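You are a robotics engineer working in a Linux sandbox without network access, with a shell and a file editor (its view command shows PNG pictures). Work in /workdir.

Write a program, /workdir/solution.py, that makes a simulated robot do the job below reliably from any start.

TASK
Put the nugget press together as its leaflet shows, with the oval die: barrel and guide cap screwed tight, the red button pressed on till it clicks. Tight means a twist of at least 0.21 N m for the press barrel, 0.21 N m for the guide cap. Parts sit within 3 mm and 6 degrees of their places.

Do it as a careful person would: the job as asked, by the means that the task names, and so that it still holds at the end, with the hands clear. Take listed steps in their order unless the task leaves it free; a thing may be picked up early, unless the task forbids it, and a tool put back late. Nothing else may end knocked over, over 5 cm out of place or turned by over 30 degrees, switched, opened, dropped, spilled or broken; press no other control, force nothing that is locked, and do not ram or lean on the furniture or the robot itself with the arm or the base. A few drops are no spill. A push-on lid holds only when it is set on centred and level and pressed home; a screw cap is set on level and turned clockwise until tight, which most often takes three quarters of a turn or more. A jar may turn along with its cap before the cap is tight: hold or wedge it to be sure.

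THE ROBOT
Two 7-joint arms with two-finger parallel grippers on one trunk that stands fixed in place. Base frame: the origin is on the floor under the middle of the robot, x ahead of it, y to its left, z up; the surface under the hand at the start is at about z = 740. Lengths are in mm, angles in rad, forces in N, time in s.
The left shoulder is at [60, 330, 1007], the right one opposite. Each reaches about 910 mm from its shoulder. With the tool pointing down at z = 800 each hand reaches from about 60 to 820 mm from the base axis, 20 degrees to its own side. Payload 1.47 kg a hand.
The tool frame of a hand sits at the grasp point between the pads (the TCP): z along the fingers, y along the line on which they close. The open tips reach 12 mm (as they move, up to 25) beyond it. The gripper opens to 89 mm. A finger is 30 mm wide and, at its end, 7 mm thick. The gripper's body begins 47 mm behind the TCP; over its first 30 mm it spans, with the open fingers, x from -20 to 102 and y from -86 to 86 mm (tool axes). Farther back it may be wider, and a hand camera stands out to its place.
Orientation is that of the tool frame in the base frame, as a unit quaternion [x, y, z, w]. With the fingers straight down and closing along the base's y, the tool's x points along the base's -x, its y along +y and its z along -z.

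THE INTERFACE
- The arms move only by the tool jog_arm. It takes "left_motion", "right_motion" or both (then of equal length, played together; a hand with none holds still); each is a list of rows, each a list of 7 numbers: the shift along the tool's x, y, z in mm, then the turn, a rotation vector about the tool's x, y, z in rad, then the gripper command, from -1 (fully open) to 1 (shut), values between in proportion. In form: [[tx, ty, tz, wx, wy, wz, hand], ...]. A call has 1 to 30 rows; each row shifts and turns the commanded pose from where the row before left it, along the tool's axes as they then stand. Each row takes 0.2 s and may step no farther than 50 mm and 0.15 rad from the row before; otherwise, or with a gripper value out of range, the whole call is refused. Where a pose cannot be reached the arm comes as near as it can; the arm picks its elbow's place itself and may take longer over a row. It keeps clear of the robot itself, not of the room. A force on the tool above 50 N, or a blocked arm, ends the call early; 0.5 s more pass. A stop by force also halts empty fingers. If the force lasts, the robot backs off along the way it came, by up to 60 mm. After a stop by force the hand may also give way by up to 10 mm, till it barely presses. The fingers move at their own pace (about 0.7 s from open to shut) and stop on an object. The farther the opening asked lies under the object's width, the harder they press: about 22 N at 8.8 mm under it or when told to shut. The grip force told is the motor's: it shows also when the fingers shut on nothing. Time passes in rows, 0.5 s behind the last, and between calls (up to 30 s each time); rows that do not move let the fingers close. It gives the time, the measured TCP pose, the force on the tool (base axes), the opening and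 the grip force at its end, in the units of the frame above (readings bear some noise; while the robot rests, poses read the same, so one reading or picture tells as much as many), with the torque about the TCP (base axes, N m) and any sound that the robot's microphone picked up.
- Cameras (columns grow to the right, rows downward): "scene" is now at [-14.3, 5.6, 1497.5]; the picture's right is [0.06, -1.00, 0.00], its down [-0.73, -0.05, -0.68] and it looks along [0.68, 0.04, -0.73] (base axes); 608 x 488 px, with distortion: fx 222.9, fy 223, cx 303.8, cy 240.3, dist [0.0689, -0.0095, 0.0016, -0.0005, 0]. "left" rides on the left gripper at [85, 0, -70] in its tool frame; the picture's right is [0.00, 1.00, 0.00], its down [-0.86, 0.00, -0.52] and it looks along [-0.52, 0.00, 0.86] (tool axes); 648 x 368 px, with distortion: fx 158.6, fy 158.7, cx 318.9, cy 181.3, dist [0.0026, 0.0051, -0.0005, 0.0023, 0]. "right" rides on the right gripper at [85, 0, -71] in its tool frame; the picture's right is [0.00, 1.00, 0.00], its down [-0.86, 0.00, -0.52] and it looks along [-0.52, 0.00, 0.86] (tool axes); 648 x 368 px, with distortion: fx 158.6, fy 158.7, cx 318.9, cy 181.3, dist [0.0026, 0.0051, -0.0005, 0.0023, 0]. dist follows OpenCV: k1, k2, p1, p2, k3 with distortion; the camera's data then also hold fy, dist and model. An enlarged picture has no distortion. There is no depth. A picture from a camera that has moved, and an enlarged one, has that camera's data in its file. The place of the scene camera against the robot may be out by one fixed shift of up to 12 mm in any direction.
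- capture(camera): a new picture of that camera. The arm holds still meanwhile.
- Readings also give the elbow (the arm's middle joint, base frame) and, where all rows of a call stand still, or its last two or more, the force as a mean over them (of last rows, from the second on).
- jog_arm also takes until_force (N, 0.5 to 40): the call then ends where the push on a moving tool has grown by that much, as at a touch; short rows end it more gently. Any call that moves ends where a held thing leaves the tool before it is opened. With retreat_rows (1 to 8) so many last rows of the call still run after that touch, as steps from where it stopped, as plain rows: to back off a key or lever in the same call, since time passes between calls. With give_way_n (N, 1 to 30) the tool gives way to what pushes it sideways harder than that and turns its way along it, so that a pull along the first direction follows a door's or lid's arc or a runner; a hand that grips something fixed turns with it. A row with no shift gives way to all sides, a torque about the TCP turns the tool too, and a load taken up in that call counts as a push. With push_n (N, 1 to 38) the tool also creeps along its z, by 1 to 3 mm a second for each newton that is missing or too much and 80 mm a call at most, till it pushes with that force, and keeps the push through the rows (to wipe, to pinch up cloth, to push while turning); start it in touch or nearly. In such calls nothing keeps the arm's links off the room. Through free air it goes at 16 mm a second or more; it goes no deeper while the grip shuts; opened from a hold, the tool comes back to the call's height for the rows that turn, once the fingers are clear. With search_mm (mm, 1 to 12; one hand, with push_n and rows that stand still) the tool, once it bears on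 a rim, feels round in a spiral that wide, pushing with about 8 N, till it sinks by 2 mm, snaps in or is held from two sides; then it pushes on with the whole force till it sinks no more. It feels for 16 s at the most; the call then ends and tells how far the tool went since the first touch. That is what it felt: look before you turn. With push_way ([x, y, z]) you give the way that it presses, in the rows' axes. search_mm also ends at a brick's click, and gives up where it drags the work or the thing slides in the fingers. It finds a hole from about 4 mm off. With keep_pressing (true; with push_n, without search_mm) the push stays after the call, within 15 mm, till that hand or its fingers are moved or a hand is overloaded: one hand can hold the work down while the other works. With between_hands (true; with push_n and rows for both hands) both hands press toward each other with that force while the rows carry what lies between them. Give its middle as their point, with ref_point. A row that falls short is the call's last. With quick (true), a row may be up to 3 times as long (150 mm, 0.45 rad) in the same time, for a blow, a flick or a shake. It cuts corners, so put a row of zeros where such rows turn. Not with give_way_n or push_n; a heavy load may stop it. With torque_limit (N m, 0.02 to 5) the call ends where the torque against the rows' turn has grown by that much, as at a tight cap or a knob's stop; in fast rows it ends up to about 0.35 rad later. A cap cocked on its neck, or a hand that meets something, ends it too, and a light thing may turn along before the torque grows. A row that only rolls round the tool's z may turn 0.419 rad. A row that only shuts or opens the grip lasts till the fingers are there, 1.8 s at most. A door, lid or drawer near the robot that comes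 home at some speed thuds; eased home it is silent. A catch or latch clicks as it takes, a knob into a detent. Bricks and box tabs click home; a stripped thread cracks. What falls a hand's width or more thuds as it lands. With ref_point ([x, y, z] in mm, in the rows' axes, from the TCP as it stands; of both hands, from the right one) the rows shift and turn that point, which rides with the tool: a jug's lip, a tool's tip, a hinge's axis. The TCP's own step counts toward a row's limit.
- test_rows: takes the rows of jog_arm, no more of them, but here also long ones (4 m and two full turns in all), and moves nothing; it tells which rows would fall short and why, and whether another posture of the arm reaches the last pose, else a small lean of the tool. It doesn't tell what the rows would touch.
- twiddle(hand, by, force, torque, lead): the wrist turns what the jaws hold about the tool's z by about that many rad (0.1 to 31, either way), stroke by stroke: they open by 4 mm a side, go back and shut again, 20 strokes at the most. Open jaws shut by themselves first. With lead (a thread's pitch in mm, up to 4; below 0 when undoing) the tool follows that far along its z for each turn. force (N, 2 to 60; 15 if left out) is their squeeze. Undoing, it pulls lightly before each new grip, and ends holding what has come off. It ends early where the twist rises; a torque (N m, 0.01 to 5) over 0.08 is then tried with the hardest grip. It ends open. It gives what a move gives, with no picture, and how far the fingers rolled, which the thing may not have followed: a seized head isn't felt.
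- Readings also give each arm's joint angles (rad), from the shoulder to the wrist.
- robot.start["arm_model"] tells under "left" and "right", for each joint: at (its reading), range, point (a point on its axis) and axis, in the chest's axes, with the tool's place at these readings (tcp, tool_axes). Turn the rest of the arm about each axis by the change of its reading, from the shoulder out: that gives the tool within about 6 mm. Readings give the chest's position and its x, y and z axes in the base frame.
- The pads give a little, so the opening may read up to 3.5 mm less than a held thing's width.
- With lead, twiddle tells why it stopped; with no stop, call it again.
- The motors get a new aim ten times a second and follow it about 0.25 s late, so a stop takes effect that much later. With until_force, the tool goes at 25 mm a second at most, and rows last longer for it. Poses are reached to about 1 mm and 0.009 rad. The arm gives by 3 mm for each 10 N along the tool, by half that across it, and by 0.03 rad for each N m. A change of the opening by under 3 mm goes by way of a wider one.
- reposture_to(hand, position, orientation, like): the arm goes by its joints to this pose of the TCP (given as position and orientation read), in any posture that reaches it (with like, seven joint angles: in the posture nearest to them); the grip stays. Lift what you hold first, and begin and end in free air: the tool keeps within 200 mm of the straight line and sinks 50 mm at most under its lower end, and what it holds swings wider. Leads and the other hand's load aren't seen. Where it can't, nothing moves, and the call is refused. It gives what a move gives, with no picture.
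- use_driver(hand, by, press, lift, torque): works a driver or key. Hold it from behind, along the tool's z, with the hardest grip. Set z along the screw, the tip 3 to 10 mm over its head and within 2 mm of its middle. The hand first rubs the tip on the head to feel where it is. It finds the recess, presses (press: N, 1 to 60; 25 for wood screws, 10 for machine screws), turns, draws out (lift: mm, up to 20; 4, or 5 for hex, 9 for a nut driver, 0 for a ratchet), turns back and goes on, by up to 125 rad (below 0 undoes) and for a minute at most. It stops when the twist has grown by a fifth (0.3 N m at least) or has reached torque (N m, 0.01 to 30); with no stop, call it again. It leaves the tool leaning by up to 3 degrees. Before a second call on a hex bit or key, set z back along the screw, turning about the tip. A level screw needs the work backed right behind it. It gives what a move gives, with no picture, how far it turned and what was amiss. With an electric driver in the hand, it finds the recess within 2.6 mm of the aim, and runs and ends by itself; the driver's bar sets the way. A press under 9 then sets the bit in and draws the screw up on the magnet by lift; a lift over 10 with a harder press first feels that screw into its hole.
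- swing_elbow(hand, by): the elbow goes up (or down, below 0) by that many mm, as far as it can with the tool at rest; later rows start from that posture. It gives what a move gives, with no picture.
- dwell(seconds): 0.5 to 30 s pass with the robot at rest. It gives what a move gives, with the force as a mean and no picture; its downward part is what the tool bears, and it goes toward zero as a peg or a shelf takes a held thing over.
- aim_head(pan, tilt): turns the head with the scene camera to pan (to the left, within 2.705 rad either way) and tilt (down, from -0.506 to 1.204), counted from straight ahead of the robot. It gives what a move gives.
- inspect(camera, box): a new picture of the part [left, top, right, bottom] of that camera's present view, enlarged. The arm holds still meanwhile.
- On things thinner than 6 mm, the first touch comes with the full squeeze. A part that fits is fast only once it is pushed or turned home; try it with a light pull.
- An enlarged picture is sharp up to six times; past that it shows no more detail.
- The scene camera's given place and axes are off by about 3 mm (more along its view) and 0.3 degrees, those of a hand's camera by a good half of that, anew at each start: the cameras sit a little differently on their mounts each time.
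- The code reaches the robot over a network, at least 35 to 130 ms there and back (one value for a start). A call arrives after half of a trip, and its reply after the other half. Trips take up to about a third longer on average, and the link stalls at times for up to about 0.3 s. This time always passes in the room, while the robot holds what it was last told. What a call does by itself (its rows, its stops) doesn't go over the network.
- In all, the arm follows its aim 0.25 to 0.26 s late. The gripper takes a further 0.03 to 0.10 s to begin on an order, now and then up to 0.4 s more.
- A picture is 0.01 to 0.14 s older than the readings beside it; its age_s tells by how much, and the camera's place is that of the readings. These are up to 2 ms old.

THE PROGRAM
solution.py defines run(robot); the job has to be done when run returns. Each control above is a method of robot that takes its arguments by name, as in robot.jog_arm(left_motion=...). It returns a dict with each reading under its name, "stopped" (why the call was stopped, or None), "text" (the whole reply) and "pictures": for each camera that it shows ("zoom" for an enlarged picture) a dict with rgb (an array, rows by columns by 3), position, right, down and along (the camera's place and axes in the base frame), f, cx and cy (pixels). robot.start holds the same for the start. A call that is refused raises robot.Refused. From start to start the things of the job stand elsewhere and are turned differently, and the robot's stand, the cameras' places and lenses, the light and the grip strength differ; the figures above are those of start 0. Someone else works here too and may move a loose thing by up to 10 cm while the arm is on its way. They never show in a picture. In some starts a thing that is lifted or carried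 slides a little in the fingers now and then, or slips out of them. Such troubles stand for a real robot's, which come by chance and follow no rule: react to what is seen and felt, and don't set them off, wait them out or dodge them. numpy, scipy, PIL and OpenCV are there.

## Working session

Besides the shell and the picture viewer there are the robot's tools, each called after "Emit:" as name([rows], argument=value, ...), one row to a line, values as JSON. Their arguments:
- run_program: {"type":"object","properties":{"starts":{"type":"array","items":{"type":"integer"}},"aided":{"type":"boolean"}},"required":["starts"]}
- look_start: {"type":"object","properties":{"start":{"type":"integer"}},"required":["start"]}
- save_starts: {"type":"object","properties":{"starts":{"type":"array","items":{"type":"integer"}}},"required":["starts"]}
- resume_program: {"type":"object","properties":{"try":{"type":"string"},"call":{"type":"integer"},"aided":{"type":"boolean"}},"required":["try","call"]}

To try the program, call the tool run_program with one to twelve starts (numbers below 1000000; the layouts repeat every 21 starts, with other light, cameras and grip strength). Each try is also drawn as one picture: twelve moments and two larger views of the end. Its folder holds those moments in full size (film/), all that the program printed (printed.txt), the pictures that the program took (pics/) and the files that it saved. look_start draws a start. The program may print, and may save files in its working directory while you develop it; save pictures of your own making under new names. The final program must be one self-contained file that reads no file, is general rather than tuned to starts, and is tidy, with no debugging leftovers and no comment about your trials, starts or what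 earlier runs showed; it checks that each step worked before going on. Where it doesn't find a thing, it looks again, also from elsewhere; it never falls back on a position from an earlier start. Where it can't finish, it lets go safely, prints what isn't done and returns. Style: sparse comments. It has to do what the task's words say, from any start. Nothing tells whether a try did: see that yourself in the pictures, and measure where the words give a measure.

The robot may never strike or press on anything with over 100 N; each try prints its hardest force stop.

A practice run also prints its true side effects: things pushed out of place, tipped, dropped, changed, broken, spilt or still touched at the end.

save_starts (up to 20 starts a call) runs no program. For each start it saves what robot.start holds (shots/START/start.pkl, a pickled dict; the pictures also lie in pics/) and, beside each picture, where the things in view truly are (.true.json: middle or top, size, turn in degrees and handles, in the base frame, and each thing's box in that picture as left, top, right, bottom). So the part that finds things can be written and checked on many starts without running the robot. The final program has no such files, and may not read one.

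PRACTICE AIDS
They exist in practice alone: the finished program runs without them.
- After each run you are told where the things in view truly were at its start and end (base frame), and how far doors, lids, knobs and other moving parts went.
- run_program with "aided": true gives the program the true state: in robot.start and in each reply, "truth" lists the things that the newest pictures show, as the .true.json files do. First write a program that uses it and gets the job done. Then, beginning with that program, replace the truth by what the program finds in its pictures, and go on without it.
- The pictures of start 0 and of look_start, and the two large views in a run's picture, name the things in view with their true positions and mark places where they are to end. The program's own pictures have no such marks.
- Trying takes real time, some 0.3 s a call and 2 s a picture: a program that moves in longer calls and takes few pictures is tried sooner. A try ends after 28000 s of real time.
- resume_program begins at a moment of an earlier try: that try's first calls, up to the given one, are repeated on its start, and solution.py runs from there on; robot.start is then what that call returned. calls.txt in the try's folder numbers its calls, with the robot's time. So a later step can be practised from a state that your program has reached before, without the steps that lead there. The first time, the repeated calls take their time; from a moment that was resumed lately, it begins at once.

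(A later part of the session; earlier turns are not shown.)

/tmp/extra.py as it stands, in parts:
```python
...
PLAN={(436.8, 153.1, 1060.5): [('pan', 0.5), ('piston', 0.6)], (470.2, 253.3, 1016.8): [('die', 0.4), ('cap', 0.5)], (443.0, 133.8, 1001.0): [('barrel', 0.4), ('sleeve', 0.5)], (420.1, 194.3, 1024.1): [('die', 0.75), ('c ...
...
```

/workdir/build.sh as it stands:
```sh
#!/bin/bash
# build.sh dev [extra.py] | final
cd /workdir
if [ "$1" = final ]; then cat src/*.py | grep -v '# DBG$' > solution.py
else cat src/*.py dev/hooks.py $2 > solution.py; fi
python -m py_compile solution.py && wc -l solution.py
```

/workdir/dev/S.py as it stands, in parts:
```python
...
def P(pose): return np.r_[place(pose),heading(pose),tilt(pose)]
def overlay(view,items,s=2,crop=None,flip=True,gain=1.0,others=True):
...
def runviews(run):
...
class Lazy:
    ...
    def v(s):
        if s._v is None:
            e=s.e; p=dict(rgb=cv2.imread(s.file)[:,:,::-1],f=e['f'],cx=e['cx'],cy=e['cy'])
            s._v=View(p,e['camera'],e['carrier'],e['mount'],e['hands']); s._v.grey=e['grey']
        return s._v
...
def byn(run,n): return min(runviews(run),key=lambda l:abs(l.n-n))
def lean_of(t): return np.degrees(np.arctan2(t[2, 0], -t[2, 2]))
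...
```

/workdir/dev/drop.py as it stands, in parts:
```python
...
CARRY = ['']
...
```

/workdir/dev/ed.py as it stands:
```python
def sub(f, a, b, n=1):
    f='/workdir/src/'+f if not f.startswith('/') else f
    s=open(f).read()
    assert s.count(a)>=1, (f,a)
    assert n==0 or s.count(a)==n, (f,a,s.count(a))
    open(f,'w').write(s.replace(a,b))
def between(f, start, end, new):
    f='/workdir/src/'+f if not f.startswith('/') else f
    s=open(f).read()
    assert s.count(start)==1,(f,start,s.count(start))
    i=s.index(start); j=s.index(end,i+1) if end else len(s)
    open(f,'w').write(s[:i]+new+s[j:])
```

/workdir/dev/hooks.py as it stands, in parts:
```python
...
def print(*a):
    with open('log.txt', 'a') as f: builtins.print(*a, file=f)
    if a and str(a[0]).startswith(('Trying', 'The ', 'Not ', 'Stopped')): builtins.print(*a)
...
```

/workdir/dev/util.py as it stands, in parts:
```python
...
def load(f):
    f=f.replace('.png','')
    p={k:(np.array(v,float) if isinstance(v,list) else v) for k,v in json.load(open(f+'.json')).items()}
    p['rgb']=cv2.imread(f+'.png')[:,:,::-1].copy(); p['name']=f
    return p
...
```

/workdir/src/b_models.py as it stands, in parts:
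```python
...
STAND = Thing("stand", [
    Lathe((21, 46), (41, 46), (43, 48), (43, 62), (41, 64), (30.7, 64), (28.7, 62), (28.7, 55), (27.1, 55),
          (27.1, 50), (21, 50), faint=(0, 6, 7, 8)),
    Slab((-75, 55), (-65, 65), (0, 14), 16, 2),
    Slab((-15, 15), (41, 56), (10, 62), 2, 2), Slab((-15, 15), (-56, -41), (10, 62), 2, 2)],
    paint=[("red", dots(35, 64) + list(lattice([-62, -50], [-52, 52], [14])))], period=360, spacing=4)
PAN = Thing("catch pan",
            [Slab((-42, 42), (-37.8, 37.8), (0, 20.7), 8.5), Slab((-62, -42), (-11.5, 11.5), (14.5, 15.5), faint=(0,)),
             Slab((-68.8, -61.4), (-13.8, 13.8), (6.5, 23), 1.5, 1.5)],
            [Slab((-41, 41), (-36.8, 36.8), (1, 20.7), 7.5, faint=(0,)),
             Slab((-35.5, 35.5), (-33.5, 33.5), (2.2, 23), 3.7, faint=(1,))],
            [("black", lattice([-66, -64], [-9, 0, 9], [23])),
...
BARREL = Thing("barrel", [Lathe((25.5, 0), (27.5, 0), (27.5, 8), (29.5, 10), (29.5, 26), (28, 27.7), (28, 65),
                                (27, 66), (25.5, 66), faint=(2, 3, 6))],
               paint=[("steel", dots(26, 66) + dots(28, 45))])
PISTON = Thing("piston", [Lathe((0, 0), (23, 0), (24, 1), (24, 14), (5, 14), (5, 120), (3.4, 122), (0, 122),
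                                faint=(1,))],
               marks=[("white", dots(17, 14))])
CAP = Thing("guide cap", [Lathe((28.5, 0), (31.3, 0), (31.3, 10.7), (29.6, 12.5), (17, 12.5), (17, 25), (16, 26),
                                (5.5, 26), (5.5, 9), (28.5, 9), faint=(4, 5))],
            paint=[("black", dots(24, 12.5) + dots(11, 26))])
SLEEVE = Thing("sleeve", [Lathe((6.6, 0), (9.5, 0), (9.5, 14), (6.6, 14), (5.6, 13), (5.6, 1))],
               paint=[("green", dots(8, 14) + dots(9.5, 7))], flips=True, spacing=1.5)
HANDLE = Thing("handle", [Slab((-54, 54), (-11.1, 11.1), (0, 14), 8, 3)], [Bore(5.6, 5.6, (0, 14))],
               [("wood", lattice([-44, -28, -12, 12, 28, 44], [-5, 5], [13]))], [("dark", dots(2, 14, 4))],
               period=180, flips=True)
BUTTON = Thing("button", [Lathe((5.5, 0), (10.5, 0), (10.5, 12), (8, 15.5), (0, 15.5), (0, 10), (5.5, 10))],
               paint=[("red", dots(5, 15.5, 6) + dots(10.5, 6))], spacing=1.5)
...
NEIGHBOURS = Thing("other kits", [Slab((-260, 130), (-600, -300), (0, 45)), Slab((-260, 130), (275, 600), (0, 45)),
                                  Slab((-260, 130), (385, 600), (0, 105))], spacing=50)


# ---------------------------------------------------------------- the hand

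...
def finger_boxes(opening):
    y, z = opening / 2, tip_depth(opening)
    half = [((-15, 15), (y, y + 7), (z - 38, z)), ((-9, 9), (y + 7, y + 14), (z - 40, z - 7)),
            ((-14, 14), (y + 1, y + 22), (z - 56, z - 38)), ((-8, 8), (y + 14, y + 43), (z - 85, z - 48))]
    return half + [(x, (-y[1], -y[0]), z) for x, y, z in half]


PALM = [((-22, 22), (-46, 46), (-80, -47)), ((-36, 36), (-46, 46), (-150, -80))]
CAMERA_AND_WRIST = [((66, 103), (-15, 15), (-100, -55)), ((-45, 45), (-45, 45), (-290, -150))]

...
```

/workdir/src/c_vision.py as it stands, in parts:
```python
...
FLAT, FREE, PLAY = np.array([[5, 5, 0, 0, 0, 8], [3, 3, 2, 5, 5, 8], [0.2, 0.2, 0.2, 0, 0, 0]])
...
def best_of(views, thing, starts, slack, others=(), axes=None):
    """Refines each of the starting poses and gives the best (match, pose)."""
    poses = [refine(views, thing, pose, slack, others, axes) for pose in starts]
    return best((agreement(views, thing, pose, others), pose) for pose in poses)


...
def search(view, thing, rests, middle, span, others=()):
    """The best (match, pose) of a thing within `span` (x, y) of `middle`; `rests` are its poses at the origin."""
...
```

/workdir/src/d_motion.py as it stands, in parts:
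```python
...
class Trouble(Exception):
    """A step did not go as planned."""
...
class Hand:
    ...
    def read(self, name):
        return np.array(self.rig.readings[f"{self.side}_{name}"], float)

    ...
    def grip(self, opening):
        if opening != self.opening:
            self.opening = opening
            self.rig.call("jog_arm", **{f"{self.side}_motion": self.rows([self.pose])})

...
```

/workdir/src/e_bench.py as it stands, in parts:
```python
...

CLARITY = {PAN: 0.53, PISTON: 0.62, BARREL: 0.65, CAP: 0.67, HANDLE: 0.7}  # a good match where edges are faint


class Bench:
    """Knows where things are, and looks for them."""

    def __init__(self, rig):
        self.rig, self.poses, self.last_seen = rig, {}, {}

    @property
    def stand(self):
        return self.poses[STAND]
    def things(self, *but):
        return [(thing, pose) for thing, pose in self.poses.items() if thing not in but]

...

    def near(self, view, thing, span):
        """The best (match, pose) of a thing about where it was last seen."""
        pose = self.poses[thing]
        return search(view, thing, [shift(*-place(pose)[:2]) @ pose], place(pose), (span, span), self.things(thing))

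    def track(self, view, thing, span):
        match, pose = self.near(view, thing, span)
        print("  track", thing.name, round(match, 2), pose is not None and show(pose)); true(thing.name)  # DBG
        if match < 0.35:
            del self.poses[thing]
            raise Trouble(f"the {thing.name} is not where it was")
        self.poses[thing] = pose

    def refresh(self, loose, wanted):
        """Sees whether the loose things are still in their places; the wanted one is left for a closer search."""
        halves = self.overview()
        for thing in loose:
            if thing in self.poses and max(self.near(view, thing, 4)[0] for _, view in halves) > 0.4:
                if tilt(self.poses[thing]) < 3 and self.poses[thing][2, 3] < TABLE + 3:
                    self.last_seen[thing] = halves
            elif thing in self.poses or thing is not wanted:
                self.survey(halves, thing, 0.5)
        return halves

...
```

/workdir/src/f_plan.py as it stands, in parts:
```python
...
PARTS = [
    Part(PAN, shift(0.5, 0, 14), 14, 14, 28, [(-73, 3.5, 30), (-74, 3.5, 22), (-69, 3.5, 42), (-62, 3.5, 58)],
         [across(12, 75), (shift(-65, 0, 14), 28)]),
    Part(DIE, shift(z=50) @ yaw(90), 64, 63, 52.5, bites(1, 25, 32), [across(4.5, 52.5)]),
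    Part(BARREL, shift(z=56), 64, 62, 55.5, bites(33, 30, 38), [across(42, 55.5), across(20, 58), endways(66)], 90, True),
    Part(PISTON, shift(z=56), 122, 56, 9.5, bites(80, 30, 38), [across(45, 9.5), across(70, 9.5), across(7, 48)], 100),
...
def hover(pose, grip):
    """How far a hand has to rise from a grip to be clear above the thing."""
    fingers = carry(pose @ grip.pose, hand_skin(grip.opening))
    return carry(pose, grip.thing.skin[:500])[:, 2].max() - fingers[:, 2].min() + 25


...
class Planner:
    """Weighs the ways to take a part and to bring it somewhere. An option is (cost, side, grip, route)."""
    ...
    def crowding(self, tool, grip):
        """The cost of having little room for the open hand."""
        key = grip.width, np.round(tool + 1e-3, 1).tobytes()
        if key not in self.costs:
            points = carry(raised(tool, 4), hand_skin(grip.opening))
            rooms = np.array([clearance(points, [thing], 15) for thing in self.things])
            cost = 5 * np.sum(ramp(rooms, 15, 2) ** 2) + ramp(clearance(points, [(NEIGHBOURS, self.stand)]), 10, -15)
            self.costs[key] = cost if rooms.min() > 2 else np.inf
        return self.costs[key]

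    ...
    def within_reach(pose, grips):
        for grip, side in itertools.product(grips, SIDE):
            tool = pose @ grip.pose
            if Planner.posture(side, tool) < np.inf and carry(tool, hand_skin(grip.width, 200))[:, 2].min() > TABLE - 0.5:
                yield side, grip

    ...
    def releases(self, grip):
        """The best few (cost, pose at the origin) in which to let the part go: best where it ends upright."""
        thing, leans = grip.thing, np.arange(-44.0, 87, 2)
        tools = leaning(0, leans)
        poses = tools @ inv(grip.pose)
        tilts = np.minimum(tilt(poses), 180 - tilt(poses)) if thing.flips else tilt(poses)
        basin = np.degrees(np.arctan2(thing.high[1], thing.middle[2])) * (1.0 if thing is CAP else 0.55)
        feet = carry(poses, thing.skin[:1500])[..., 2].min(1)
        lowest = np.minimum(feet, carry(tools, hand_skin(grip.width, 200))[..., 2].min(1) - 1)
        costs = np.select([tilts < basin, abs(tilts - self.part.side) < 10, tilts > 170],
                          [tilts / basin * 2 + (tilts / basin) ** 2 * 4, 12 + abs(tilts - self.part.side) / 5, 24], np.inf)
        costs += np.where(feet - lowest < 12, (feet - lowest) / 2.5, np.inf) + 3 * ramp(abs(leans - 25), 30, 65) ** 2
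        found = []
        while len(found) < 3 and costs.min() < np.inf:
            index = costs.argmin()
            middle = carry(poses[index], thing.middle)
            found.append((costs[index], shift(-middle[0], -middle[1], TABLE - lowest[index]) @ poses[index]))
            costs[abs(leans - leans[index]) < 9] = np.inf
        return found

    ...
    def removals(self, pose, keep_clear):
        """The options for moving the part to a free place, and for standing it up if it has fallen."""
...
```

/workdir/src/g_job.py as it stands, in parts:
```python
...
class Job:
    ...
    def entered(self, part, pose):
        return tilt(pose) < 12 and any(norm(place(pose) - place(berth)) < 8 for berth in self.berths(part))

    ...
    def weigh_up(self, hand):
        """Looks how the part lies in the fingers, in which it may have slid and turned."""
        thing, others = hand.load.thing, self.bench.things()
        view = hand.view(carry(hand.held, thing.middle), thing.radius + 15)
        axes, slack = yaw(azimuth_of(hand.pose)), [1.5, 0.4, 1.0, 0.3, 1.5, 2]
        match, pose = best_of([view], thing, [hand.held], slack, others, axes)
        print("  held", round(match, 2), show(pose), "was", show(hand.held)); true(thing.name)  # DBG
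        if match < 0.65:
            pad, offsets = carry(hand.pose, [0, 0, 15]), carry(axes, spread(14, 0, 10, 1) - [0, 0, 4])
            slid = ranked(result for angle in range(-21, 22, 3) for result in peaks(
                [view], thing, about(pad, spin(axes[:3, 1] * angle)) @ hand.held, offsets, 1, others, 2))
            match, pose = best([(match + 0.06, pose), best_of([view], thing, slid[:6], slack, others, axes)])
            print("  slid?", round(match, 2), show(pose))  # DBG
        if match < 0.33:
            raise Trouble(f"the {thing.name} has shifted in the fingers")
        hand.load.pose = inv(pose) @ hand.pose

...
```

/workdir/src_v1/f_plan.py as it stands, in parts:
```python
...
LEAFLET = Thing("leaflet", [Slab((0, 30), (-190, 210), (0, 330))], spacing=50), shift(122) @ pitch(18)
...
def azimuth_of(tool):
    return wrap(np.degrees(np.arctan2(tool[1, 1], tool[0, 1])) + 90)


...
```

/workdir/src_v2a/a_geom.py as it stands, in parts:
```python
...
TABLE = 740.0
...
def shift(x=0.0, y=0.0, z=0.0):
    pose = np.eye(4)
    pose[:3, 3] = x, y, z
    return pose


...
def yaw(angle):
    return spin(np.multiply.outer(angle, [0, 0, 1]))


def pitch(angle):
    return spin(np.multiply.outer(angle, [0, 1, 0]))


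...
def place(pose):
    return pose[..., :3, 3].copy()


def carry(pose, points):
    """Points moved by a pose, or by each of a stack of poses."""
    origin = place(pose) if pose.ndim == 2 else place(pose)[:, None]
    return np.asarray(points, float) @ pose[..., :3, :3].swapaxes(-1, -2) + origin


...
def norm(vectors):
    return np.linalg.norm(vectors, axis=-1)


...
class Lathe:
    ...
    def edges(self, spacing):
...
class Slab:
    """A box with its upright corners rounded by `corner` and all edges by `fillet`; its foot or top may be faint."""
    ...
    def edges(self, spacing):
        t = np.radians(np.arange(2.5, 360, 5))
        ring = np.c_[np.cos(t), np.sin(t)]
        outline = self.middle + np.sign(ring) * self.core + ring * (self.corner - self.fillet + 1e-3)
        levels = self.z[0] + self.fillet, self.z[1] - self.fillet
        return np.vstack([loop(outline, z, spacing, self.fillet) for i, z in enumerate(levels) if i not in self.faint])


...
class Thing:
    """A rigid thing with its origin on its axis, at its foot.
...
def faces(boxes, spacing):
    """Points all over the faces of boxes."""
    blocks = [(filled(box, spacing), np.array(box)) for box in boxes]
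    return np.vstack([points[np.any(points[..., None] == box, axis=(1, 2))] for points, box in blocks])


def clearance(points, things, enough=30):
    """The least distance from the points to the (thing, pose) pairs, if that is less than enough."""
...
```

View /tmp/m.png

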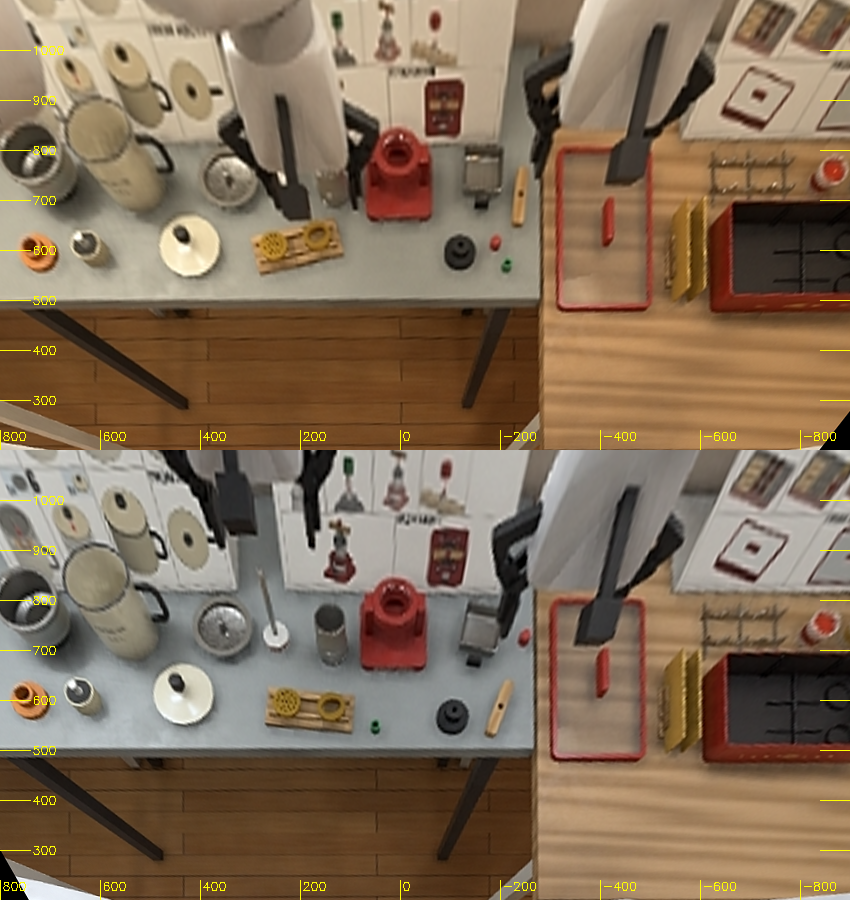

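```bash
cd /workdir; python - <<'E'
import sys; sys.path.insert(0,'dev')
from ed import *
sub('b_models.py','''                                  Slab((-260, 130), (385, 600), (0, 105))], spacing=50)
''','''                                  Slab((-260, 130), (385, 600), (0, 105))], spacing=50)
TABLES = Thing("tables", [Slab((-232, 130), (-600, 600), (-90, 0)), Slab((-600, 130), (-600, -265), (-90, 0))],
               spacing=50)
''')
between('b_models.py','CAMERA_AND_WRIST = ',None,'''FITTINGS = [((66, 103), (-15, 15), (-100, -55)), ((-53, -22), (-16, 16), (-112, -76))]
WRIST = [((-45, 45), (-45, 45), (-290, -150)), ((-118, -45), (-42, 42), (-289, -205))]
WRIST_SKIN = faces(WRIST, 25)


@cache
def hand_skin(opening, spacing=10):
    return np.vstack([faces(finger_boxes(opening) + PALM + FITTINGS, spacing), WRIST_SKIN])


@cache
def hand_corners(opening):
    return faces(finger_boxes(opening) + PALM + FITTINGS, 200)
''')
sub('f_plan.py','carry(tool, hand_skin(grip.width, 200))[:, 2].min() > TABLE - 0.5','carry(tool, hand_corners(grip.width))[:, 2].min() > TABLE - 0.5')
sub('f_plan.py','carry(tools, hand_skin(grip.width, 200))','carry(tools, hand_corners(grip.width))')
sub('f_plan.py','''            self.costs[key] = cost if rooms.min() > 2 else np.inf
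''','''            free = rooms.min() > 2 and clearance(carry(tool, WRIST_SKIN), [(TABLES, self.stand)]) > 10
            self.costs[key] = cost if free else np.inf
''')
sub('f_plan.py','''    fingers = carry(pose @ grip.pose, hand_skin(grip.opening))
''','''    fingers = carry(pose @ grip.pose, hand_corners(grip.opening))
''')
sub('g_job.py','(match + 0.06, pose)','(match + 0.1, pose)')
sub('g_job.py','if match < 0.33:','if match < 0.37:')
sub('g_job.py','if match < 0.65:','if match < 0.9 * CLARITY.get(thing, 0.78):')
E
cat > /tmp/v.py <<'E'
exec(open('/workdir/dev/S.py').read())
l=byn('024_start15',447); b=Bench(None); b.poses=dict(l.things)
for thing,pose in ((CAP,shift(655,-190,766)@pitch(180)),(CAP,shift(720,180,766)@pitch(180)),(CAP,shift(560,0,766)@pitch(180)),(BUTTON,shift(662,-104,755.5)@pitch(180)),(BUTTON,shift(760,-150,755.5)@pitch(180)),(SLEEVE,shift(697,-178,749.5)@yaw(23)@pitch(90))):
    part=[p for p in PARTS if p.thing is thing][0]; t=time.time()
    o=Planner(part,b).removals(pose,[])
    for c,side,g,r in o[:1]+o[6:7]: print(thing.name,round(c,1),side,g.width,[(round(azimuth_of(t)),round(lean_of(t))) for t in (pose@g.pose,r[-1]@g.pose)],P(r[-1]))
Ls=runviews('024_start15'); ims=[]
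for l in [l for l in Ls if 447<l.n<466 and l.camera!='scene']:
    pose=l.e['poses']['guide cap']; others=[(t,p) for t,p in l.things if t is not CAP]
    b.poses=dict(l.things); m,p=b.near(l.v,CAP,10); print(l.n,m,P(p),P(pose),P(l.v.pose))
    ims.append(overlay(l.v,[(CAP,p)],2,(640,520)))
cv2.imwrite('/tmp/m.png',np.hstack(ims))
E
python /tmp/v.py
```

```text
  removals 870 15 [10.9, 11.1, 11.4, 11.5, 12.6] cpu 15
guide cap 10.9 right 62.5 [(-60, -40), (0, 76)] [ 651.43 -119.83  768.74  -75.8    64.  ]
guide cap 13.3 right 62.5 [(120, -40), (0, 76)] [ 651.43 -119.83  768.65  104.2    64.  ]
  removals 670 15 [13.2, 13.3, 13.4, 13.6, 14.2] cpu 26
guide cap 13.2 left 62.5 [(80, -40), (-30, 74)] [552.65  46.   768.87  55.9   66.  ]
guide cap 15.4 left 62.5 [(80, -40), (-30, 74)] [552.65  46.   772.96  55.9   66.  ]
  removals 1484 15 [8.9, 9.1, 9.2, 9.2, 9.2] cpu 40
guide cap 8.9 right 62.5 [(-40, -40), (30, 74)] [552.69  -5.88 768.61 -34.14  66.  ]
guide cap 9.3 left 62.5 [(-120, -40), (-60, 74)] [ 557.04   10.35  768.4  -163.22   66.  ]
  removals 316 15 [16.5, 16.7, 16.7, 16.9, 17.4] cpu 45
button 16.5 right 21 [(0, 70), (0, -16)] [ 590.84 -119.92  751.95  180.     94.  ]
button 17.9 right 21 [(-60, -20), (0, 68)] [655.34 -99.83 756.65 -91.15  92.  ]
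  removals 110 15 [20.0, 20.0, 20.2, 20.2, 21.3] cpu 49
button 20.0 right 21 [(-40, 60), (0, -22)] [ 580.77 -109.93  754.67  -99.42   98.  ]
button 21.6 right 21 [(80, 60), (0, -22)] [ 580.77 -109.93  754.67   91.41   98.  ]
  removals 788 15 [11.5, 11.8, 14.2, 14.5, 17.6] cpu 57
sleeve 11.5 right 19 [(23, 0), (0, 70)] [ 690.73 -129.79  743.33   21.17   20.  ]
sleeve 17.6 left 14 [(-67, 60), (-90, 10)] [ 566.11 -119.93  749.92   90.     90.  ]
456 0.5591166615486145 [ 654.75 -188.95  765.79  176.77  178.55] [ 655.32 -189.96  765.79  178.54  178.55] [ 712.89 -292.72  817.38 -151.36  110.12]
461 0.5638588070869446 [ 649.87 -182.98  765.79  170.65  178.55] [ 654.75 -188.95  765.79  176.77  178.55] [ 708.03 -292.42  776.   -153.35  109.71]
```

View /tmp/m.png

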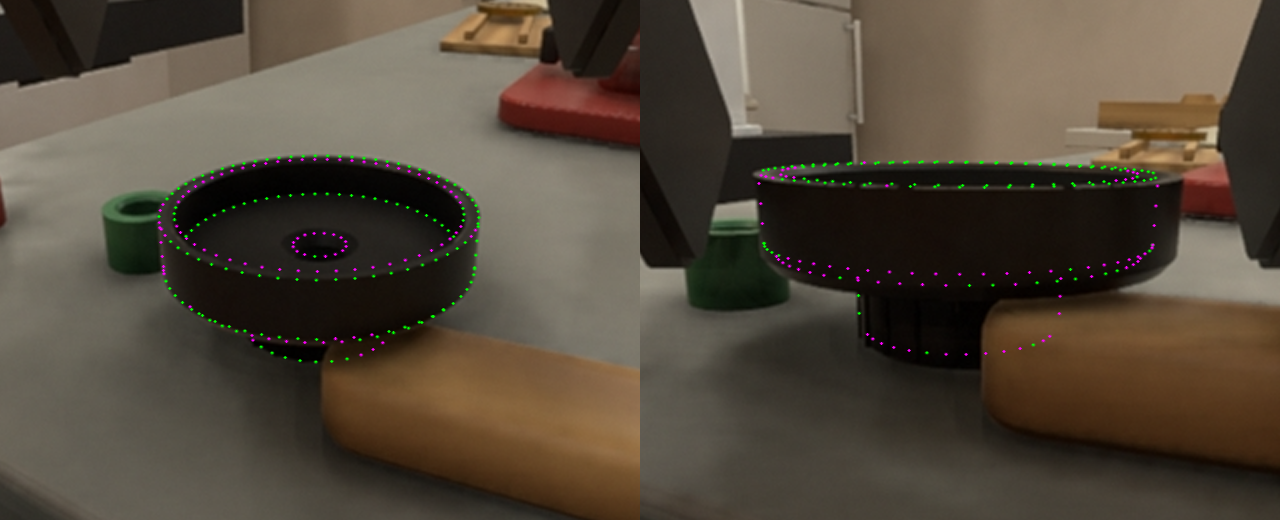

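```bash
cd /workdir; python - <<'E'
import sys; sys.path.insert(0,'dev')
from ed import *
between('e_bench.py','    def near(','    def track(','''    def near(self, view, thing, span):
        """The best (match, pose) of a thing about where it was last seen; in doubt it has stayed there."""
        pose, others = self.poses[thing], self.things(thing)
        stayed = best_of([view], thing, [pose], FLAT, others)
        if stayed[0] > 0.9 * clarity(thing):
            return stayed
        moved = search(view, thing, [shift(*-place(pose)[:2]) @ pose], place(pose), (span, span), others)
        return moved if moved[0] > stayed[0] + 0.07 else stayed

''')
between('e_bench.py','CLARITY = {','class Bench:','''def clarity(thing):
    """A good match of a thing in a close look; steel and black show fainter edges."""
    return {PAN: 0.53, PISTON: 0.62, BARREL: 0.65, CAP: 0.67, HANDLE: 0.7}.get(thing, 0.78)


''')
sub('e_bench.py','CLARITY.get(thing, 0.78)','clarity(thing)')
sub('g_job.py','CLARITY.get(thing, 0.78)','clarity(thing)')
sub('e_bench.py','if thing in self.poses and max(self.near(view, thing, 4)[0] for _, view in halves) > 0.4:','if thing in self.poses and any(self.near(view, thing, 4)[0] > 0.4 for _, view in halves):')
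sub('f_plan.py','(tilts / basin) ** 2 * 4','(tilts / basin) ** 6 * 6')
sub('f_plan.py','np.where(feet - lowest < 12, (feet - lowest) / 2.5, np.inf)','np.where(feet - lowest < 18, (feet - lowest) / 3, np.inf)')
E
python /tmp/v.py
cat > dev/ttrack.py <<'E'
# replay all track calls: error against truth
exec(open('/workdir/dev/S.py').read())
import collections,os
D=collections.defaultdict(list)
for run in sorted(r for r in os.listdir('/workdir/runs') if r[:3] in sys.argv[1:]):
    for l in runviews(run):
        if l.camera=='scene' or l.e['load'] or not l.e['truth']: continue
        for thing,pose in l.things:
            if norm(carry(pose,thing.middle)-l.e['point'])<0.01 and thing is not STAND:
                b=Bench(None); b.poses={t:p for t,p in l.things if t is not LEAFLET}; t0=time.time(); m,p=b.near(l.v,thing,10 if l.v.pose[2,3]>pose[2,3]+thing.high[2]+125 else 6)
                tr=[t for t in l.e['truth'] if thing.name.split()[-1]==t['name'].split()[-1] and thing.name.split()[0] in t['name']]
                if tr and p is not None: D[thing.name].append((m,norm((carry(p,thing.middle)-tr[0]['centre'])[:2]),time.time()-t0,run,l.n))
        l._v=None
for k,v in D.items():
    print(k,len(v),'match',np.percentile([x[0] for x in v],[0,10,50]),'err',np.percentile([x[1] for x in v],[50,90]),'t %.2f'%np.mean([x[2] for x in v]),[(round(float(x[0]),2),round(float(x[1]),1),x[3],x[4]) for x in sorted(v,key=lambda x:-x[1])[:3]])
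E
python dev/ttrack.py 024 020
```

```text
  removals 870 15 [11.7, 11.9, 12.1, 12.3, 13.8] cpu 16
guide cap 11.7 right 62.5 [(-60, -40), (0, 76)] [ 651.43 -119.83  768.74  -75.8    64.  ]
guide cap 14.1 right 62.5 [(120, -40), (0, 76)] [ 651.43 -119.83  768.65  104.2    64.  ]
  removals 670 15 [13.9, 14.0, 14.1, 14.1, 14.2] cpu 27
guide cap 13.9 left 62.5 [(80, -40), (-30, 76)] [552.81  45.9  768.65  55.58  64.  ]
guide cap 16.5 left 62.5 [(80, -40), (-30, 74)] [552.65  46.   774.06  55.9   66.  ]
  removals 1484 15 [9.6, 9.8, 9.8, 9.8, 9.8] cpu 42
guide cap 9.6 right 62.5 [(-40, -40), (30, 80)] [553.23  -5.57 767.12 -29.21  60.  ]
guide cap 10.0 right 62.5 [(120, -40), (0, 80)] [551.72   0.06 767.39 106.1   60.  ]
  removals 316 15 [16.5, 16.7, 16.7, 16.9, 17.3] cpu 46
button 16.5 right 21 [(0, 70), (0, -16)] [ 590.84 -119.92  751.95  180.     94.  ]
button 17.6 right 21 [(-60, -20), (0, 68)] [655.34 -99.83 756.65 -91.15  92.  ]
  removals 110 15 [19.8, 19.8, 20.0, 20.0, 21.1] cpu 50
button 19.8 right 21 [(-40, 60), (0, -22)] [ 580.77 -109.93  754.67  -99.42   98.  ]
button 21.4 right 21 [(80, 60), (0, -22)] [ 580.77 -109.93  754.67   91.41   98.  ]
  removals 788 15 [10.2, 10.5, 12.6, 12.9, 16.1] cpu 59
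sleeve 10.2 right 19 [(23, 0), (0, 70)] [ 690.73 -129.79  743.33   21.17   20.  ]
sleeve 17.6 left 14 [(-67, 60), (-90, 20)] [ 606.12 -129.88  750.57   90.     90.  ]
456 0.54104083776474 [ 654.84 -189.38  765.79 -179.01  178.55] [ 655.32 -189.96  765.79  178.54  178.55] [ 712.89 -292.72  817.38 -151.36  110.12]
461 0.5246287072959518 [ 654.69 -188.26  765.79 -177.61  178.55] [ 654.75 -188.95  765.79  176.77  178.55] [ 708.03 -292.42  776.   -153.35  109.71]
catch pan 24 match [0.47 0.56 0.67] err [0.47 1.03] t 0.57 [(0.54, 1.3, '024_start15', 94), (0.56, 1.1, '024_start14', 98), (0.61, 1.0, '024_start12', 106)]
oval die 24 match [0.61 0.7  0.74] err [0.61 0.75] t 0.61 [(0.71, 1.1, '020_start4', 132), (0.61, 1.0, '020_start5', 99), (0.76, 0.8, '024_start13', 117)]
barrel 32 match [0.42 0.46 0.6 ] err [0.49 0.77] t 1.62 [(0.43, 1.4, '020_start5', 133), (0.57, 0.9, '020_start10', 135), (0.61, 0.8, '020_start8', 206)]
piston 24 match [0.67 0.73 0.78] err [0.48 0.84] t 0.83 [(0.78, 1.0, '020_start10', 251), (0.85, 0.9, '020_start10', 246), (0.69, 0.9, '024_start12', 365)]
guide cap 31 match [0.   0.63 0.75] err [0.45 0.91] t 0.79 [(0.0, 97.6, '020_start1', 280), (0.52, 1.6, '024_start15', 461), (0.77, 1.0, '020_start8', 400)]
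sleeve 24 match [0.76 0.76 0.78] err [0.38 0.6 ] t 0.55 [(0.79, 0.7, '024_start14', 574), (0.84, 0.7, '024_start14', 672), (0.76, 0.6, '020_start10', 396)]
handle 40 match [0.58 0.7  0.73] err [0.38 0.61] t 0.33 [(0.73, 0.9, '020_start8', 565), (0.72, 0.7, '020_start8', 558), (0.75, 0.7, '024_start13', 586)]
button 20 match [0.   0.67 0.81] err [0.44 8.32] t 0.43 [(0.0, 95.3, '024_start15', 718), (0.0, 77.5, '020_start5', 461), (0.81, 0.6, '024_start12', 661)]
```

```bash
cd /workdir; for f in runs/0{17,18,20,24}*/log.txt; do echo $(basename $(dirname $f)) $(grep "plan oval die" $f | tail -1 | cut -c16-70) "|" $(grep -A7 "plan oval die" $f >/dev/null; awk '/plan oval die/{p=1} p&&/held/{h=$0} p&&/lowered/{l=$0} p&&/examine oval/{print l, "|", $0; p=0}' $f | tail -1 | cut -c1-150); done
```

```text
017_start1 right 55 40 25 |
017_start2 left -5 -20 25 |
017_start3 left -17 -20 25 |
017_start4 |
017_start5 left -3 -20 25 |
017_start6 left -8 -20 25 |
017_start7 left 23 -20 25 |
017_start8 right 54 40 25 |
018_start9 |
020_start1 right 52.5 az/lean [(54, 25), (40, 25)] [723.1 -69.8 8 | lowered [723.6 -69.1 804.9 -90. 0.2] [-0.2 0.2 0.2] | examine oval die 0.81 [723. -69.5 790.1 87. 1.2] [119] cpu 87
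020_start10 left 52.5 az/lean [(0, 25), (-20, 25)] [722.9 30.3 80 | lowered [723.4 30.2 804.3 -90.2 0.3] [-0.2 0. -0.7] | examine oval die 0.68 [723.1 30.7 790.3 88.4 1. ] [119] cpu 83
020_start11 left 52.5 az/lean [(13, 25), (-20, 25)] [723. 30.4 8 | lowered [723.1 29.7 805.7 -89.9 0.1] [ 0.2 -0.4 0.9] | examine oval die 0.81 [722.7 29.9 791.1 88.7 0.9] [152] cpu 218
020_start4 right 52.5 az/lean [(68, 25), (40, 25)] [723.1 -69.9 8 | lowered [722.6 -69.8 804.8 -89.8 0.4] [ 1.4 -1. 0.9] | examine oval die 0.82 [723.4 -70. 790.8 86.1 0.8] [156] cpu 214
020_start5 left 52.5 az/lean [(-4, 25), (-20, 25)] [723. 130. 803 | lowered [723.1 129.9 804.6 -89.9 0.3] [ 0.3 -0.5 0.4] | examine oval die 0.83 [723.2 130.2 790.4 87.3 1.1] [121] cpu 84
020_start8 right 52.5 az/lean [(53, 25), (40, 25)] [722.8 -69.7 8 | lowered [723.2 -69.2 805.1 -89.6 0.3] [-0.1 0.8 0.5] | examine oval die 0.75 [723.1 -69.2 789.9 86.6 0.8] [148] cpu 116
024_start12 left 52.5 az/lean [(7, 25), (-20, 25)] [723.1 -19.7 80 | lowered [723.6 -20. 804.7 -90.1 0.4] [0.1 0. 0.1] | examine oval die 0.79 [723.2 -19.5 790.5 90.3 1.1] [182] cpu 257
024_start13 right 52.5 az/lean [(25, 26), (10, 25)] [723. 30.2 8 | lowered [723.2 30. 804.4 89.9 0.1] [0.3 0.3 0.3] | examine oval die 0.83 [723.2 30.3 790.2 86.1 1.3] [187] cpu 178
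024_start14 right 52.5 az/lean [(58, 25), (40, 25)] [723.1 -69.6 8 | lowered [723.3 -69.7 804.6 -89.9 0.3] [0.2 0.7 0.6] | examine oval die 0.83 [722.9 -69.8 790.6 86.7 1.2] [225] cpu 158
024_start15 left 52.5 az/lean [(-22, 40), (-10, 32)] [722.9 30.2 | lowered [723.2 29.1 803.5 90.4 0.2] [ 0.8 -0.4 -0.4] | examine oval die 0.73 [722.9 29.6 790.4 89.9 1.3] [223] cpu 304grep: runs/018*/log.txt: No such file or directory
grep: runs/018*/log.txt: No such file or directory
awk: fatal: cannot open file `runs/018*/log.txt' for reading: No such file or directory
```

```bash
cd /workdir; cat > dev/x_faults.py <<'E'

FAULTS = {}
_routes = Job.routes
def _bent(self, part):
    routes = _routes(self, part)
    f = FAULTS.get(part.thing.name)
    if CARRY[0] and isinstance(f, np.ndarray) and not self.entered(part, self.bench.poses[part.thing]):
        del FAULTS[part.thing.name]; print('   FAULT', part.thing.name)
        if part.thing is PAN: return [[*r[:3], r[3] @ f] for r in routes]
        return [[step @ f for step in r] for r in routes]
    return routes
Job.routes = _bent
_stroke = Job.stroke
NS = Counter()
def _early(self, hand, begin, angle, pace, limit):
    name = hand.load.thing.name; NS[name] += 1
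    a, t = _stroke(self, hand, begin, angle, pace, limit)
    f = FAULTS.get(name)
    if f == 'tight' and NS[name] in (3, 4): print('   FAULT tight'); return a, True
    if f == 'abort' and NS[name] == 4: raise Trouble('test abort')
    return a, t
Job.stroke = _early
_run2 = run
def run(robot):
    key = min(PLAN, key=lambda k: norm(np.subtract(k, robot.start['left_position'])))
    FAULTS.update(SETS[list(PLAN).index(key)])
    _run2(robot)
E
cat > /tmp/sets.py <<'E'

SETS = [{'oval die': yaw(16), 'barrel': 'tight', 'handle': yaw(12)}, {'catch pan': shift(-12), 'oval die': shift(3.5, 2) @ yaw(-10), 'guide cap': 'abort'}]
E
python dev/mk.py drop 16=button:0.9 17=piston:0.9,sleeve:0.92,handle:0.9 dev/x_faults.py /tmp/sets.py
```

```text
1910 solution.py
```

Emit:
run_program(starts=[16,17], aided=true)

```text
start 16: the program ran to its end; ended at 948 s after 518 calls; force stops 0; side effects: none; picture: runs/026_start16/film.png
truly, at the start (base frame, mm): catch pan middle [706.0, -199.0, 751.0], turned -86.0 degrees; oval die middle [580.0, 62.0, 758.0], turned -72.0 degrees; press piston middle [713.0, 128.0, 801.0], turned -98.0 degrees; portion sleeve middle [605.0, -92.0, 747.0], turned 33.0 degrees; press handle middle [711.0, -282.0, 747.0], turned -3.0 degrees; press barrel middle [539.0, -61.0, 773.0], turned -79.0 degrees; guide cap middle [581.0, -173.0, 753.0], turned -101.0 degrees; handle button middle [623.0, -281.0, 748.0], turned 88.0 degrees; noodle die middle [584.0, 148.0, 758.0], turned -92.0 degrees; die board middle [582.0, 105.0, 747.0], turned -92.0 degrees; enamel pot cover middle [598.0, 340.0, 761.0], turned -90.0 degrees; nugget press stand middle [713.0, -70.0, 772.0], turned -90.0 degrees; gauze strainer middle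 [726.0, 262.0, 752.0], turned -90.0 degrees
truly, at the end (base frame, mm): catch pan middle [711.0, -69.0, 765.0], turned -90.0 degrees; oval die middle [724.0, -70.0, 793.0], turned -80.0 degrees; press piston middle [713.0, 128.0, 801.0], turned -98.0 degrees; portion sleeve middle [605.0, -92.0, 747.0], turned 33.0 degrees; press handle middle [711.0, -282.0, 747.0], turned -3.0 degrees; press barrel middle [542.0, -270.0, 773.0], turned -110.0 degrees; guide cap middle [581.0, -173.0, 753.0], turned -101.0 degrees; handle button middle [623.0, -281.0, 748.0], turned 88.0 degrees; gold divider middle [568.0, -607.0, 768.0], turned -90.0 degrees; gold divider middle [568.0, -637.0, 768.0], turned -90.0 degrees; divider holder middle [568.0, -622.0, 749.0], turned -90.0 degrees; charcoal cartridge middle [588.0, 530.0, 761.0], turned -90.0 degrees; filter bowl middle [723.0, 597.0, 772.0], turned -90.0 degrees; party box cover middle [628.0, -472.0, 757.0], turned 0.0 degrees; oil filter pot middle [723.0, 425.0, 790.0], turned -90.0 degrees; roll rack middle [730.0, -760.0, 749.0], turned 0.0 degrees
Stopped: the oval die could not be put in its place.
Not in place: oval die, barrel, piston, guide cap, sleeve, handle, button.

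start 17: the program ran to its end; ended at 1244 s after 555 calls; force stops 0; side effects: none; picture: runs/026_start17/film.png
truly, at the start (base frame, mm): catch pan middle [697.0, -133.0, 751.0], turned -91.0 degrees; oval die middle [598.0, 137.0, 758.0], turned -70.0 degrees; press piston middle [719.0, 168.0, 801.0], turned 80.0 degrees; portion sleeve middle [528.0, 134.0, 747.0], turned 57.0 degrees; press handle middle [656.0, -227.0, 747.0], turned 179.0 degrees; press barrel middle [572.0, 18.0, 773.0], turned -156.0 degrees; guide cap middle [551.0, -104.0, 753.0], turned -86.0 degrees; handle button middle [564.0, -208.0, 748.0], turned 133.0 degrees; party box cover middle [628.0, -372.0, 757.0], turned 0.0 degrees; noodle die middle [598.0, 223.0, 758.0], turned -90.0 degrees; die board middle [598.0, 180.0, 747.0], turned -90.0 degrees; gold divider middle [568.0, -507.0, 768.0], turned -90.0 degrees; gold divider middle [568.0, -537.0, 768.0], turned -90.0 degrees; divider holder middle [568.0, -522.0, 749.0], turned -90.0 degrees; nugget press stand middle [713.0, 30.0, 772.0], turned -90.0 degrees; enamel pot cover middle [598.0, 440.0, 761.0], turned -90.0 degrees
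truly, at the end (base frame, mm): catch pan middle [722.0, -139.0, 751.0], turned -90.0 degrees; oval die middle [598.0, 137.0, 758.0], turned -70.0 degrees; press piston middle [719.0, 168.0, 801.0], turned 80.0 degrees; portion sleeve middle [528.0, 134.0, 747.0], turned 57.0 degrees; press handle middle [656.0, -227.0, 747.0], turned 179.0 degrees; press barrel middle [613.0, -159.0, 773.0], turned -145.0 degrees; guide cap middle [551.0, -104.0, 753.0], turned -86.0 degrees; handle button middle [564.0, -208.0, 748.0], turned 133.0 degrees; gold divider middle [568.0, -537.0, 768.0], turned -90.0 degrees; gold divider middle [568.0, -507.0, 768.0], turned -90.0 degrees; charcoal cartridge middle [588.0, 630.0, 761.0], turned -90.0 degrees; divider holder middle [568.0, -522.0, 749.0], turned -90.0 degrees; oil filter pot middle [723.0, 525.0, 790.0], turned -90.0 degrees; enamel pot cover middle [598.0, 440.0, 761.0], turned -90.0 degrees; filter bowl middle [723.0, 697.0, 772.0], turned -90.0 degrees; roll rack middle [730.0, -660.0, 749.0], turned 0.0 degrees
Trying again: the catch pan is not where it was.
Trying again: the catch pan is not where it was.
Trying again: the catch pan is not where it was.
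Trying again: the catch pan is not where it was.
Trying again: the catch pan is not where it was.
Trying again: the catch pan is not where it was.
Trying again: the fingers met something on their way to the catch pan.
Trying again: the catch pan is not where it was.
Trying again: the catch pan is not where it was.
Trying again: the catch pan is not where it was.
Trying again: the catch pan is not where it was.
Stopped: the catch pan could not be put in its place.
Not in place: catch pan, oval die, barrel, piston, guide cap, sleeve, handle, button.
```

```bash
cd /workdir; dev/lg 026_start17 170 | grep -v "lowered\|^survey\|  options\|no way" | head -75; echo; dev/lg 026_start16 170 | grep -v "^survey\|  options\|no way" | sed -n '/^oval die/,$p' | head -40
```

```text
   drops [('piston', 0.9), ('sleeve', 0.92), ('handle', 0.9)]
stand 0.74 [733.7  34.4 740.    0.5   0. ] [140. 135. 120.]
leaflet 0.17 [80.6  7.1  1.  -1.  60. ] cpu 11
calibrated [722.9  30.3 740.   -0.1   0. ] [0.82, 0.75, 0.87, 0.74, 0.73, 0.71, 0.81, 0.75] cpu 66
catch pan [46] cpu 66 113.0
  removals 2848 15 [2.6, 2.6, 2.6, 2.6, 2.6] cpu 95
  plan barrel right 55.5 az/lean [(50, 30), (30, 30)] [622.7 -69.5 740.  -20.    0. ] cpu 95
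  track barrel 0.69 [572.5  18.2 740.    0.1   0. ]
      true press barrel [572.0, 18.0, 773.0] -156.0 0 [740.0, 806.0]
  track barrel 0.56 [572.4  18.5 740.    0.    0. ]
      true press barrel [572.0, 18.0, 773.0] -156.0 0 [740.0, 806.0]
  set down [622.5 -68.8 739.8 -19.9   0.1] [ 0.2 -0.8 -2.5]
  examine barrel 0.67 [622.8 -69.2 739.9 -19.8   0.4] [87] cpu 108
      true press barrel [623.0, -69.0, 773.0] -176.0 0 [740.0, 806.0]
catch pan [87] cpu 108 206.2
   FAULT catch pan
  removals 112 15 [1.7, 2.1, 2.1, 2.1, 2.3] cpu 118
  plan catch pan right 75 az/lean [(-1, 10), (0, 10)] [ 725.9 -139.7  740.     0.     0. ] cpu 118
  track catch pan 0.4 [ 711.8 -132.8  740.    -0.6    0. ]
      true catch pan [697.0, -133.0, 751.0] -91.0 0 [740.0, 763.0]
  track catch pan 0.26 [ 711.2 -132.9  740.    -0.8    0. ]
      true catch pan [697.0, -133.0, 751.0] -91.0 0 [740.0, 763.0]
TROUBLE [108] [('right', array([ 710.3, -133. ,  765.6,   -0.6,  169.6]), 87.2)]
Trying again: the catch pan is not where it was.
catch pan [108] cpu 121 250.4
  standing 0.56 [ 708.2 -135.3  740.    -0.7    0. ] cpu 131
  suspects [(0.56, [708.0, -135.0, 740.0, -1.0, 0.0]), (0.06, [675.0, 30.0, 754.0, 5.0, 0.0]), (0.06, [675.0, 30.0, 754.0, 5.0, 0.0]), (0.05, [675.0, 30.0, 754.0, -5.0, 0
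      true catch pan [697.0, -133.0, 751.0] -91.0 0 [740.0, 763.0]
  examine catch pan 0.6 [ 710.1 -133.2  740.1   -0.7    0.3] [123] cpu 141
      true catch pan [697.0, -133.0, 751.0] -91.0 0 [740.0, 763.0]
  removals 110 15 [1.7, 2.1, 2.1, 2.1, 2.3] cpu 146
  plan catch pan right 75 az/lean [(-1, 10), (0, 10)] [ 725.9 -139.7  740.     0.     0. ] cpu 147
  track catch pan 0.32 [ 710.2 -133.   740.1   -0.7    0.3]
      true catch pan [697.0, -133.0, 751.0] -91.0 0 [740.0, 763.0]
TROUBLE [132] [('right', array([ 709.8, -133. ,  804.6,   -0.7,  170.1]), 87.2)]
Trying again: the catch pan is not where it was.
catch pan [132] cpu 148 308.7
  standing 0.57 [ 708.2 -135.3  740.    -0.7    0. ] cpu 158
  suspects [(0.57, [708.0, -135.0, 740.0, -1.0, 0.0]), (0.06, [675.0, 30.0, 754.0, 5.0, 0.0]), (0.06, [675.0, 30.0, 754.0, 5.0, 0.0]), (0.05, [675.0, 30.0, 754.0, -5.0, 0
      true catch pan [697.0, -133.0, 751.0] -91.0 0 [740.0, 763.0]
  examine catch pan 0.56 [ 710.  -133.1  739.7   -0.8    0.9] [147] cpu 165
      true catch pan [697.0, -133.0, 751.0] -91.0 0 [740.0, 763.0]
  removals 105 15 [1.8, 2.1, 2.1, 2.1, 2.4] cpu 169
  plan catch pan right 75 az/lean [(-1, 9), (0, 10)] [ 725.9 -139.7  740.     0.     0. ] cpu 170
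  track catch pan 0.32 [ 718.5 -133.2  739.7   -0.4    0.9]
      true catch pan [697.0, -133.0, 751.0] -91.0 0 [740.0, 763.0]
TROUBLE [156] [('right', array([ 719.2, -133.1,  806.5,   -1.2,  170.7]), 87.2)]
Trying again: the catch pan is not where it was.
catch pan [156] cpu 171 364.2
  standing 0.57 [ 708.2 -135.3  740.    -0.6    0. ] cpu 180
  suspects [(0.57, [708.0, -135.0, 740.0, -1.0, 0.0]), (0.06, [675.0, 30.0, 754.0, 5.0, 0.0]), (0.05, [675.0, 30.0, 754.0, 5.0, 0.0]), (0.05, [675.0, 30.0, 754.0, -5.0, 0
      true catch pan [697.0, -133.0, 751.0] -91.0 0 [740.0, 763.0]
  examine catch pan 0.61 [ 710.  -133.2  740.6   -0.8    0.3] [171] cpu 188
      true catch pan [697.0, -133.0, 751.0] -91.0 0 [740.0, 763.0]
  removals 117 15 [1.7, 1.8, 2.0, 2.1, 2.1] cpu 192
  plan catch pan right 75 az/lean [(-1, 10), (0, 10)] [ 725.9 -139.7  740.     0.     0. ] cpu 192
  track catch pan 0.33 [ 718.8 -133.1  740.6   -0.9    0.3]
      true catch pan [697.0, -133.0, 751.0] -91.0 0 [740.0, 763.0]
TROUBLE [180] [('right', array([ 715.9, -133.6,  802.2,   -0.6,  170.2]), 87.2)]
Trying again: the catch pan is not where it was.
catch pan [180] cpu 194 419.0
  standing 0.56 [ 708.2 -135.3  740.    -0.7    0. ] cpu 201
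  suspects [(0.56, [708.0, -135.0, 740.0, -1.0, 0.0]), (0.06, [675.0, 30.0, 754.0, 5.0, 0.0]), (0.06, [675.0, 30.0, 754.0, 5.0, 0.0]), (0.05, [675.0, 30.0, 754.0, -5.0, 0
      true catch pan [697.0, -133.0, 751.0] -91.0 0 [740.0, 763.0]
  examine catch pan 0.61 [ 710.5 -133.2  740.5   -0.8    0.3] [195] cpu 208
      true catch pan [697.0, -133.0, 751.0] -91.0 0 [740.0, 763.0]
  removals 115 15 [1.7, 1.8, 2.0, 2.1, 2.1] cpu 213
  plan catch pan right 75 az/lean [(-1, 10), (0, 10)] [ 725.9 -139.7  740.     0.     0. ] cpu 214
  track catch pan 0.39 [ 718.4 -133.1  740.5   -0.8    0.3]
      true catch pan [697.0, -133.0, 751.0] -91.0 0 [740.0, 763.0]
  track catch pan 0.34 [ 718.2 -133.   740.5   -0.9    0.3]
      true catch pan [697.0, -133.0, 751.0] -91.0 0 [740.0, 763.0]
TROUBLE [209] [('right', array([ 716.7, -133.6,  766.3,   -0.8,  170.4]), 87.2)]
Trying again: the catch pan is not where it was.
catch pan [209] cpu 216 480.8

oval die [132] cpu 115 280.2
   FAULT oval die
  plan oval die right 52.5 az/lean [(58, 25), (56, 25)] [723.  -69.8 803.  -74.2   0. ] cpu 120
  track oval die 0.7 [580.2  61.7 754.5 -73.5   0. ]
      true oval die [580.0, 62.0, 758.0] -72.0 0 [755.0, 761.0]
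  track oval die 0.7 [580.1  61.7 754.5 -72.4   0. ]
      true oval die [580.0, 62.0, 758.0] -72.0 0 [755.0, 761.0]
  held 0.78 [722.4 -69.4 819.4 -74.5   0.6] was [722.3 -69.5 818.8 -74.2   0.5]
      true oval die [722.0, -70.0, 822.0] -75.0 0 [819.0, 825.0]
  lowered [723.7 -70.7 805.1 -74.    0.5] [ 0.6 -0.1  0.8]
  examine oval die 0.66 [723.1 -69.8 790.8  98.6   1.4] [177] cpu 123
      true oval die [723.0, -70.0, 793.0] -77.0 0 [790.0, 796.0]
oval die [177] cpu 123 346.6
  plan oval die right 6 az/lean [(29, 25), (20, 25)] [723.  -69.8 790.8  89.8   0. ] cpu 124
  rub [717.2 -72.8 824.9  28.7 155.3] [-0.1 -0.8  0.6]
  examine oval die 0.69 [723.4 -69.3 790.4  98.8   0.7] [200] cpu 125
      true oval die [723.0, -69.0, 793.0] -78.0 0 [790.0, 796.0]
oval die [200] cpu 125 382.2
  plan oval die right 6 az/lean [(19, 25), (10, 25)] [723.  -69.8 790.4  89.8   0. ] cpu 126
  rub [717.8 -70.8 824.9  18.8 155.5] [0.6 0.2 0.1]
  examine oval die 0.77 [723.7 -69.3 790.3 101.7   0.5] [223] cpu 138
      true oval die [724.0, -69.0, 793.0] -78.0 0 [790.0, 796.0]
oval die [223] cpu 138 418.9
  plan oval die left 6 az/lean [(-18, 26), (-30, 25)] [723.  -69.8 790.3  89.8   0. ] cpu 139
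  rub [718.1 -66.7 825.  -18.3 155. ] [ 1.3  0.5 -0.6]
  examine oval die 0.72 [723.3 -69.4 790.6  99.5   0.8] [247] cpu 140
      true oval die [723.0, -69.0, 793.0] -78.0 0 [790.0, 796.0]
oval die [247] cpu 140 468.1
  plan oval die left 6 az/lean [(-40, 25), (-50, 25)] [723.  -69.8 790.6  89.8   0. ] cpu 141
  rub [718.3 -66.2 825.1 -40.4 155. ] [-0.3 -0.2  0.4]
  examine oval die 0.73 [723.3 -69.7 790.2  99.3   1. ] [271] cpu 142
      true oval die [723.0, -69.0, 793.0] -79.0 0 [790.0, 796.0]
oval die [271] cpu 142 506.8
  plan oval die right 6 az/lean [(-11, 26), (-20, 25)] [723.  -69.8 790.2  89.8   0. ] cpu 143
  rub [717.  -69.1 824.9 -10.6 154.9] [-0.3 -0.6  0.8]
  examine oval die 0.79 [723.7 -69.5 790.4 100.9   0.6] [292] cpu 159
      true oval die [724.0, -69.0, 793.0] -79.0 0 [790.0, 796.0]
oval die [292] cpu 159 543.0
  plan oval die right 6 az/lean [(21, 25), (10, 25)] [723.  -69.8 790.4  89.8   0. ] cpu 160
  rub [718.6 -72.1 824.9  20.8 155.2] [-0.2  0.1  0.7]
```

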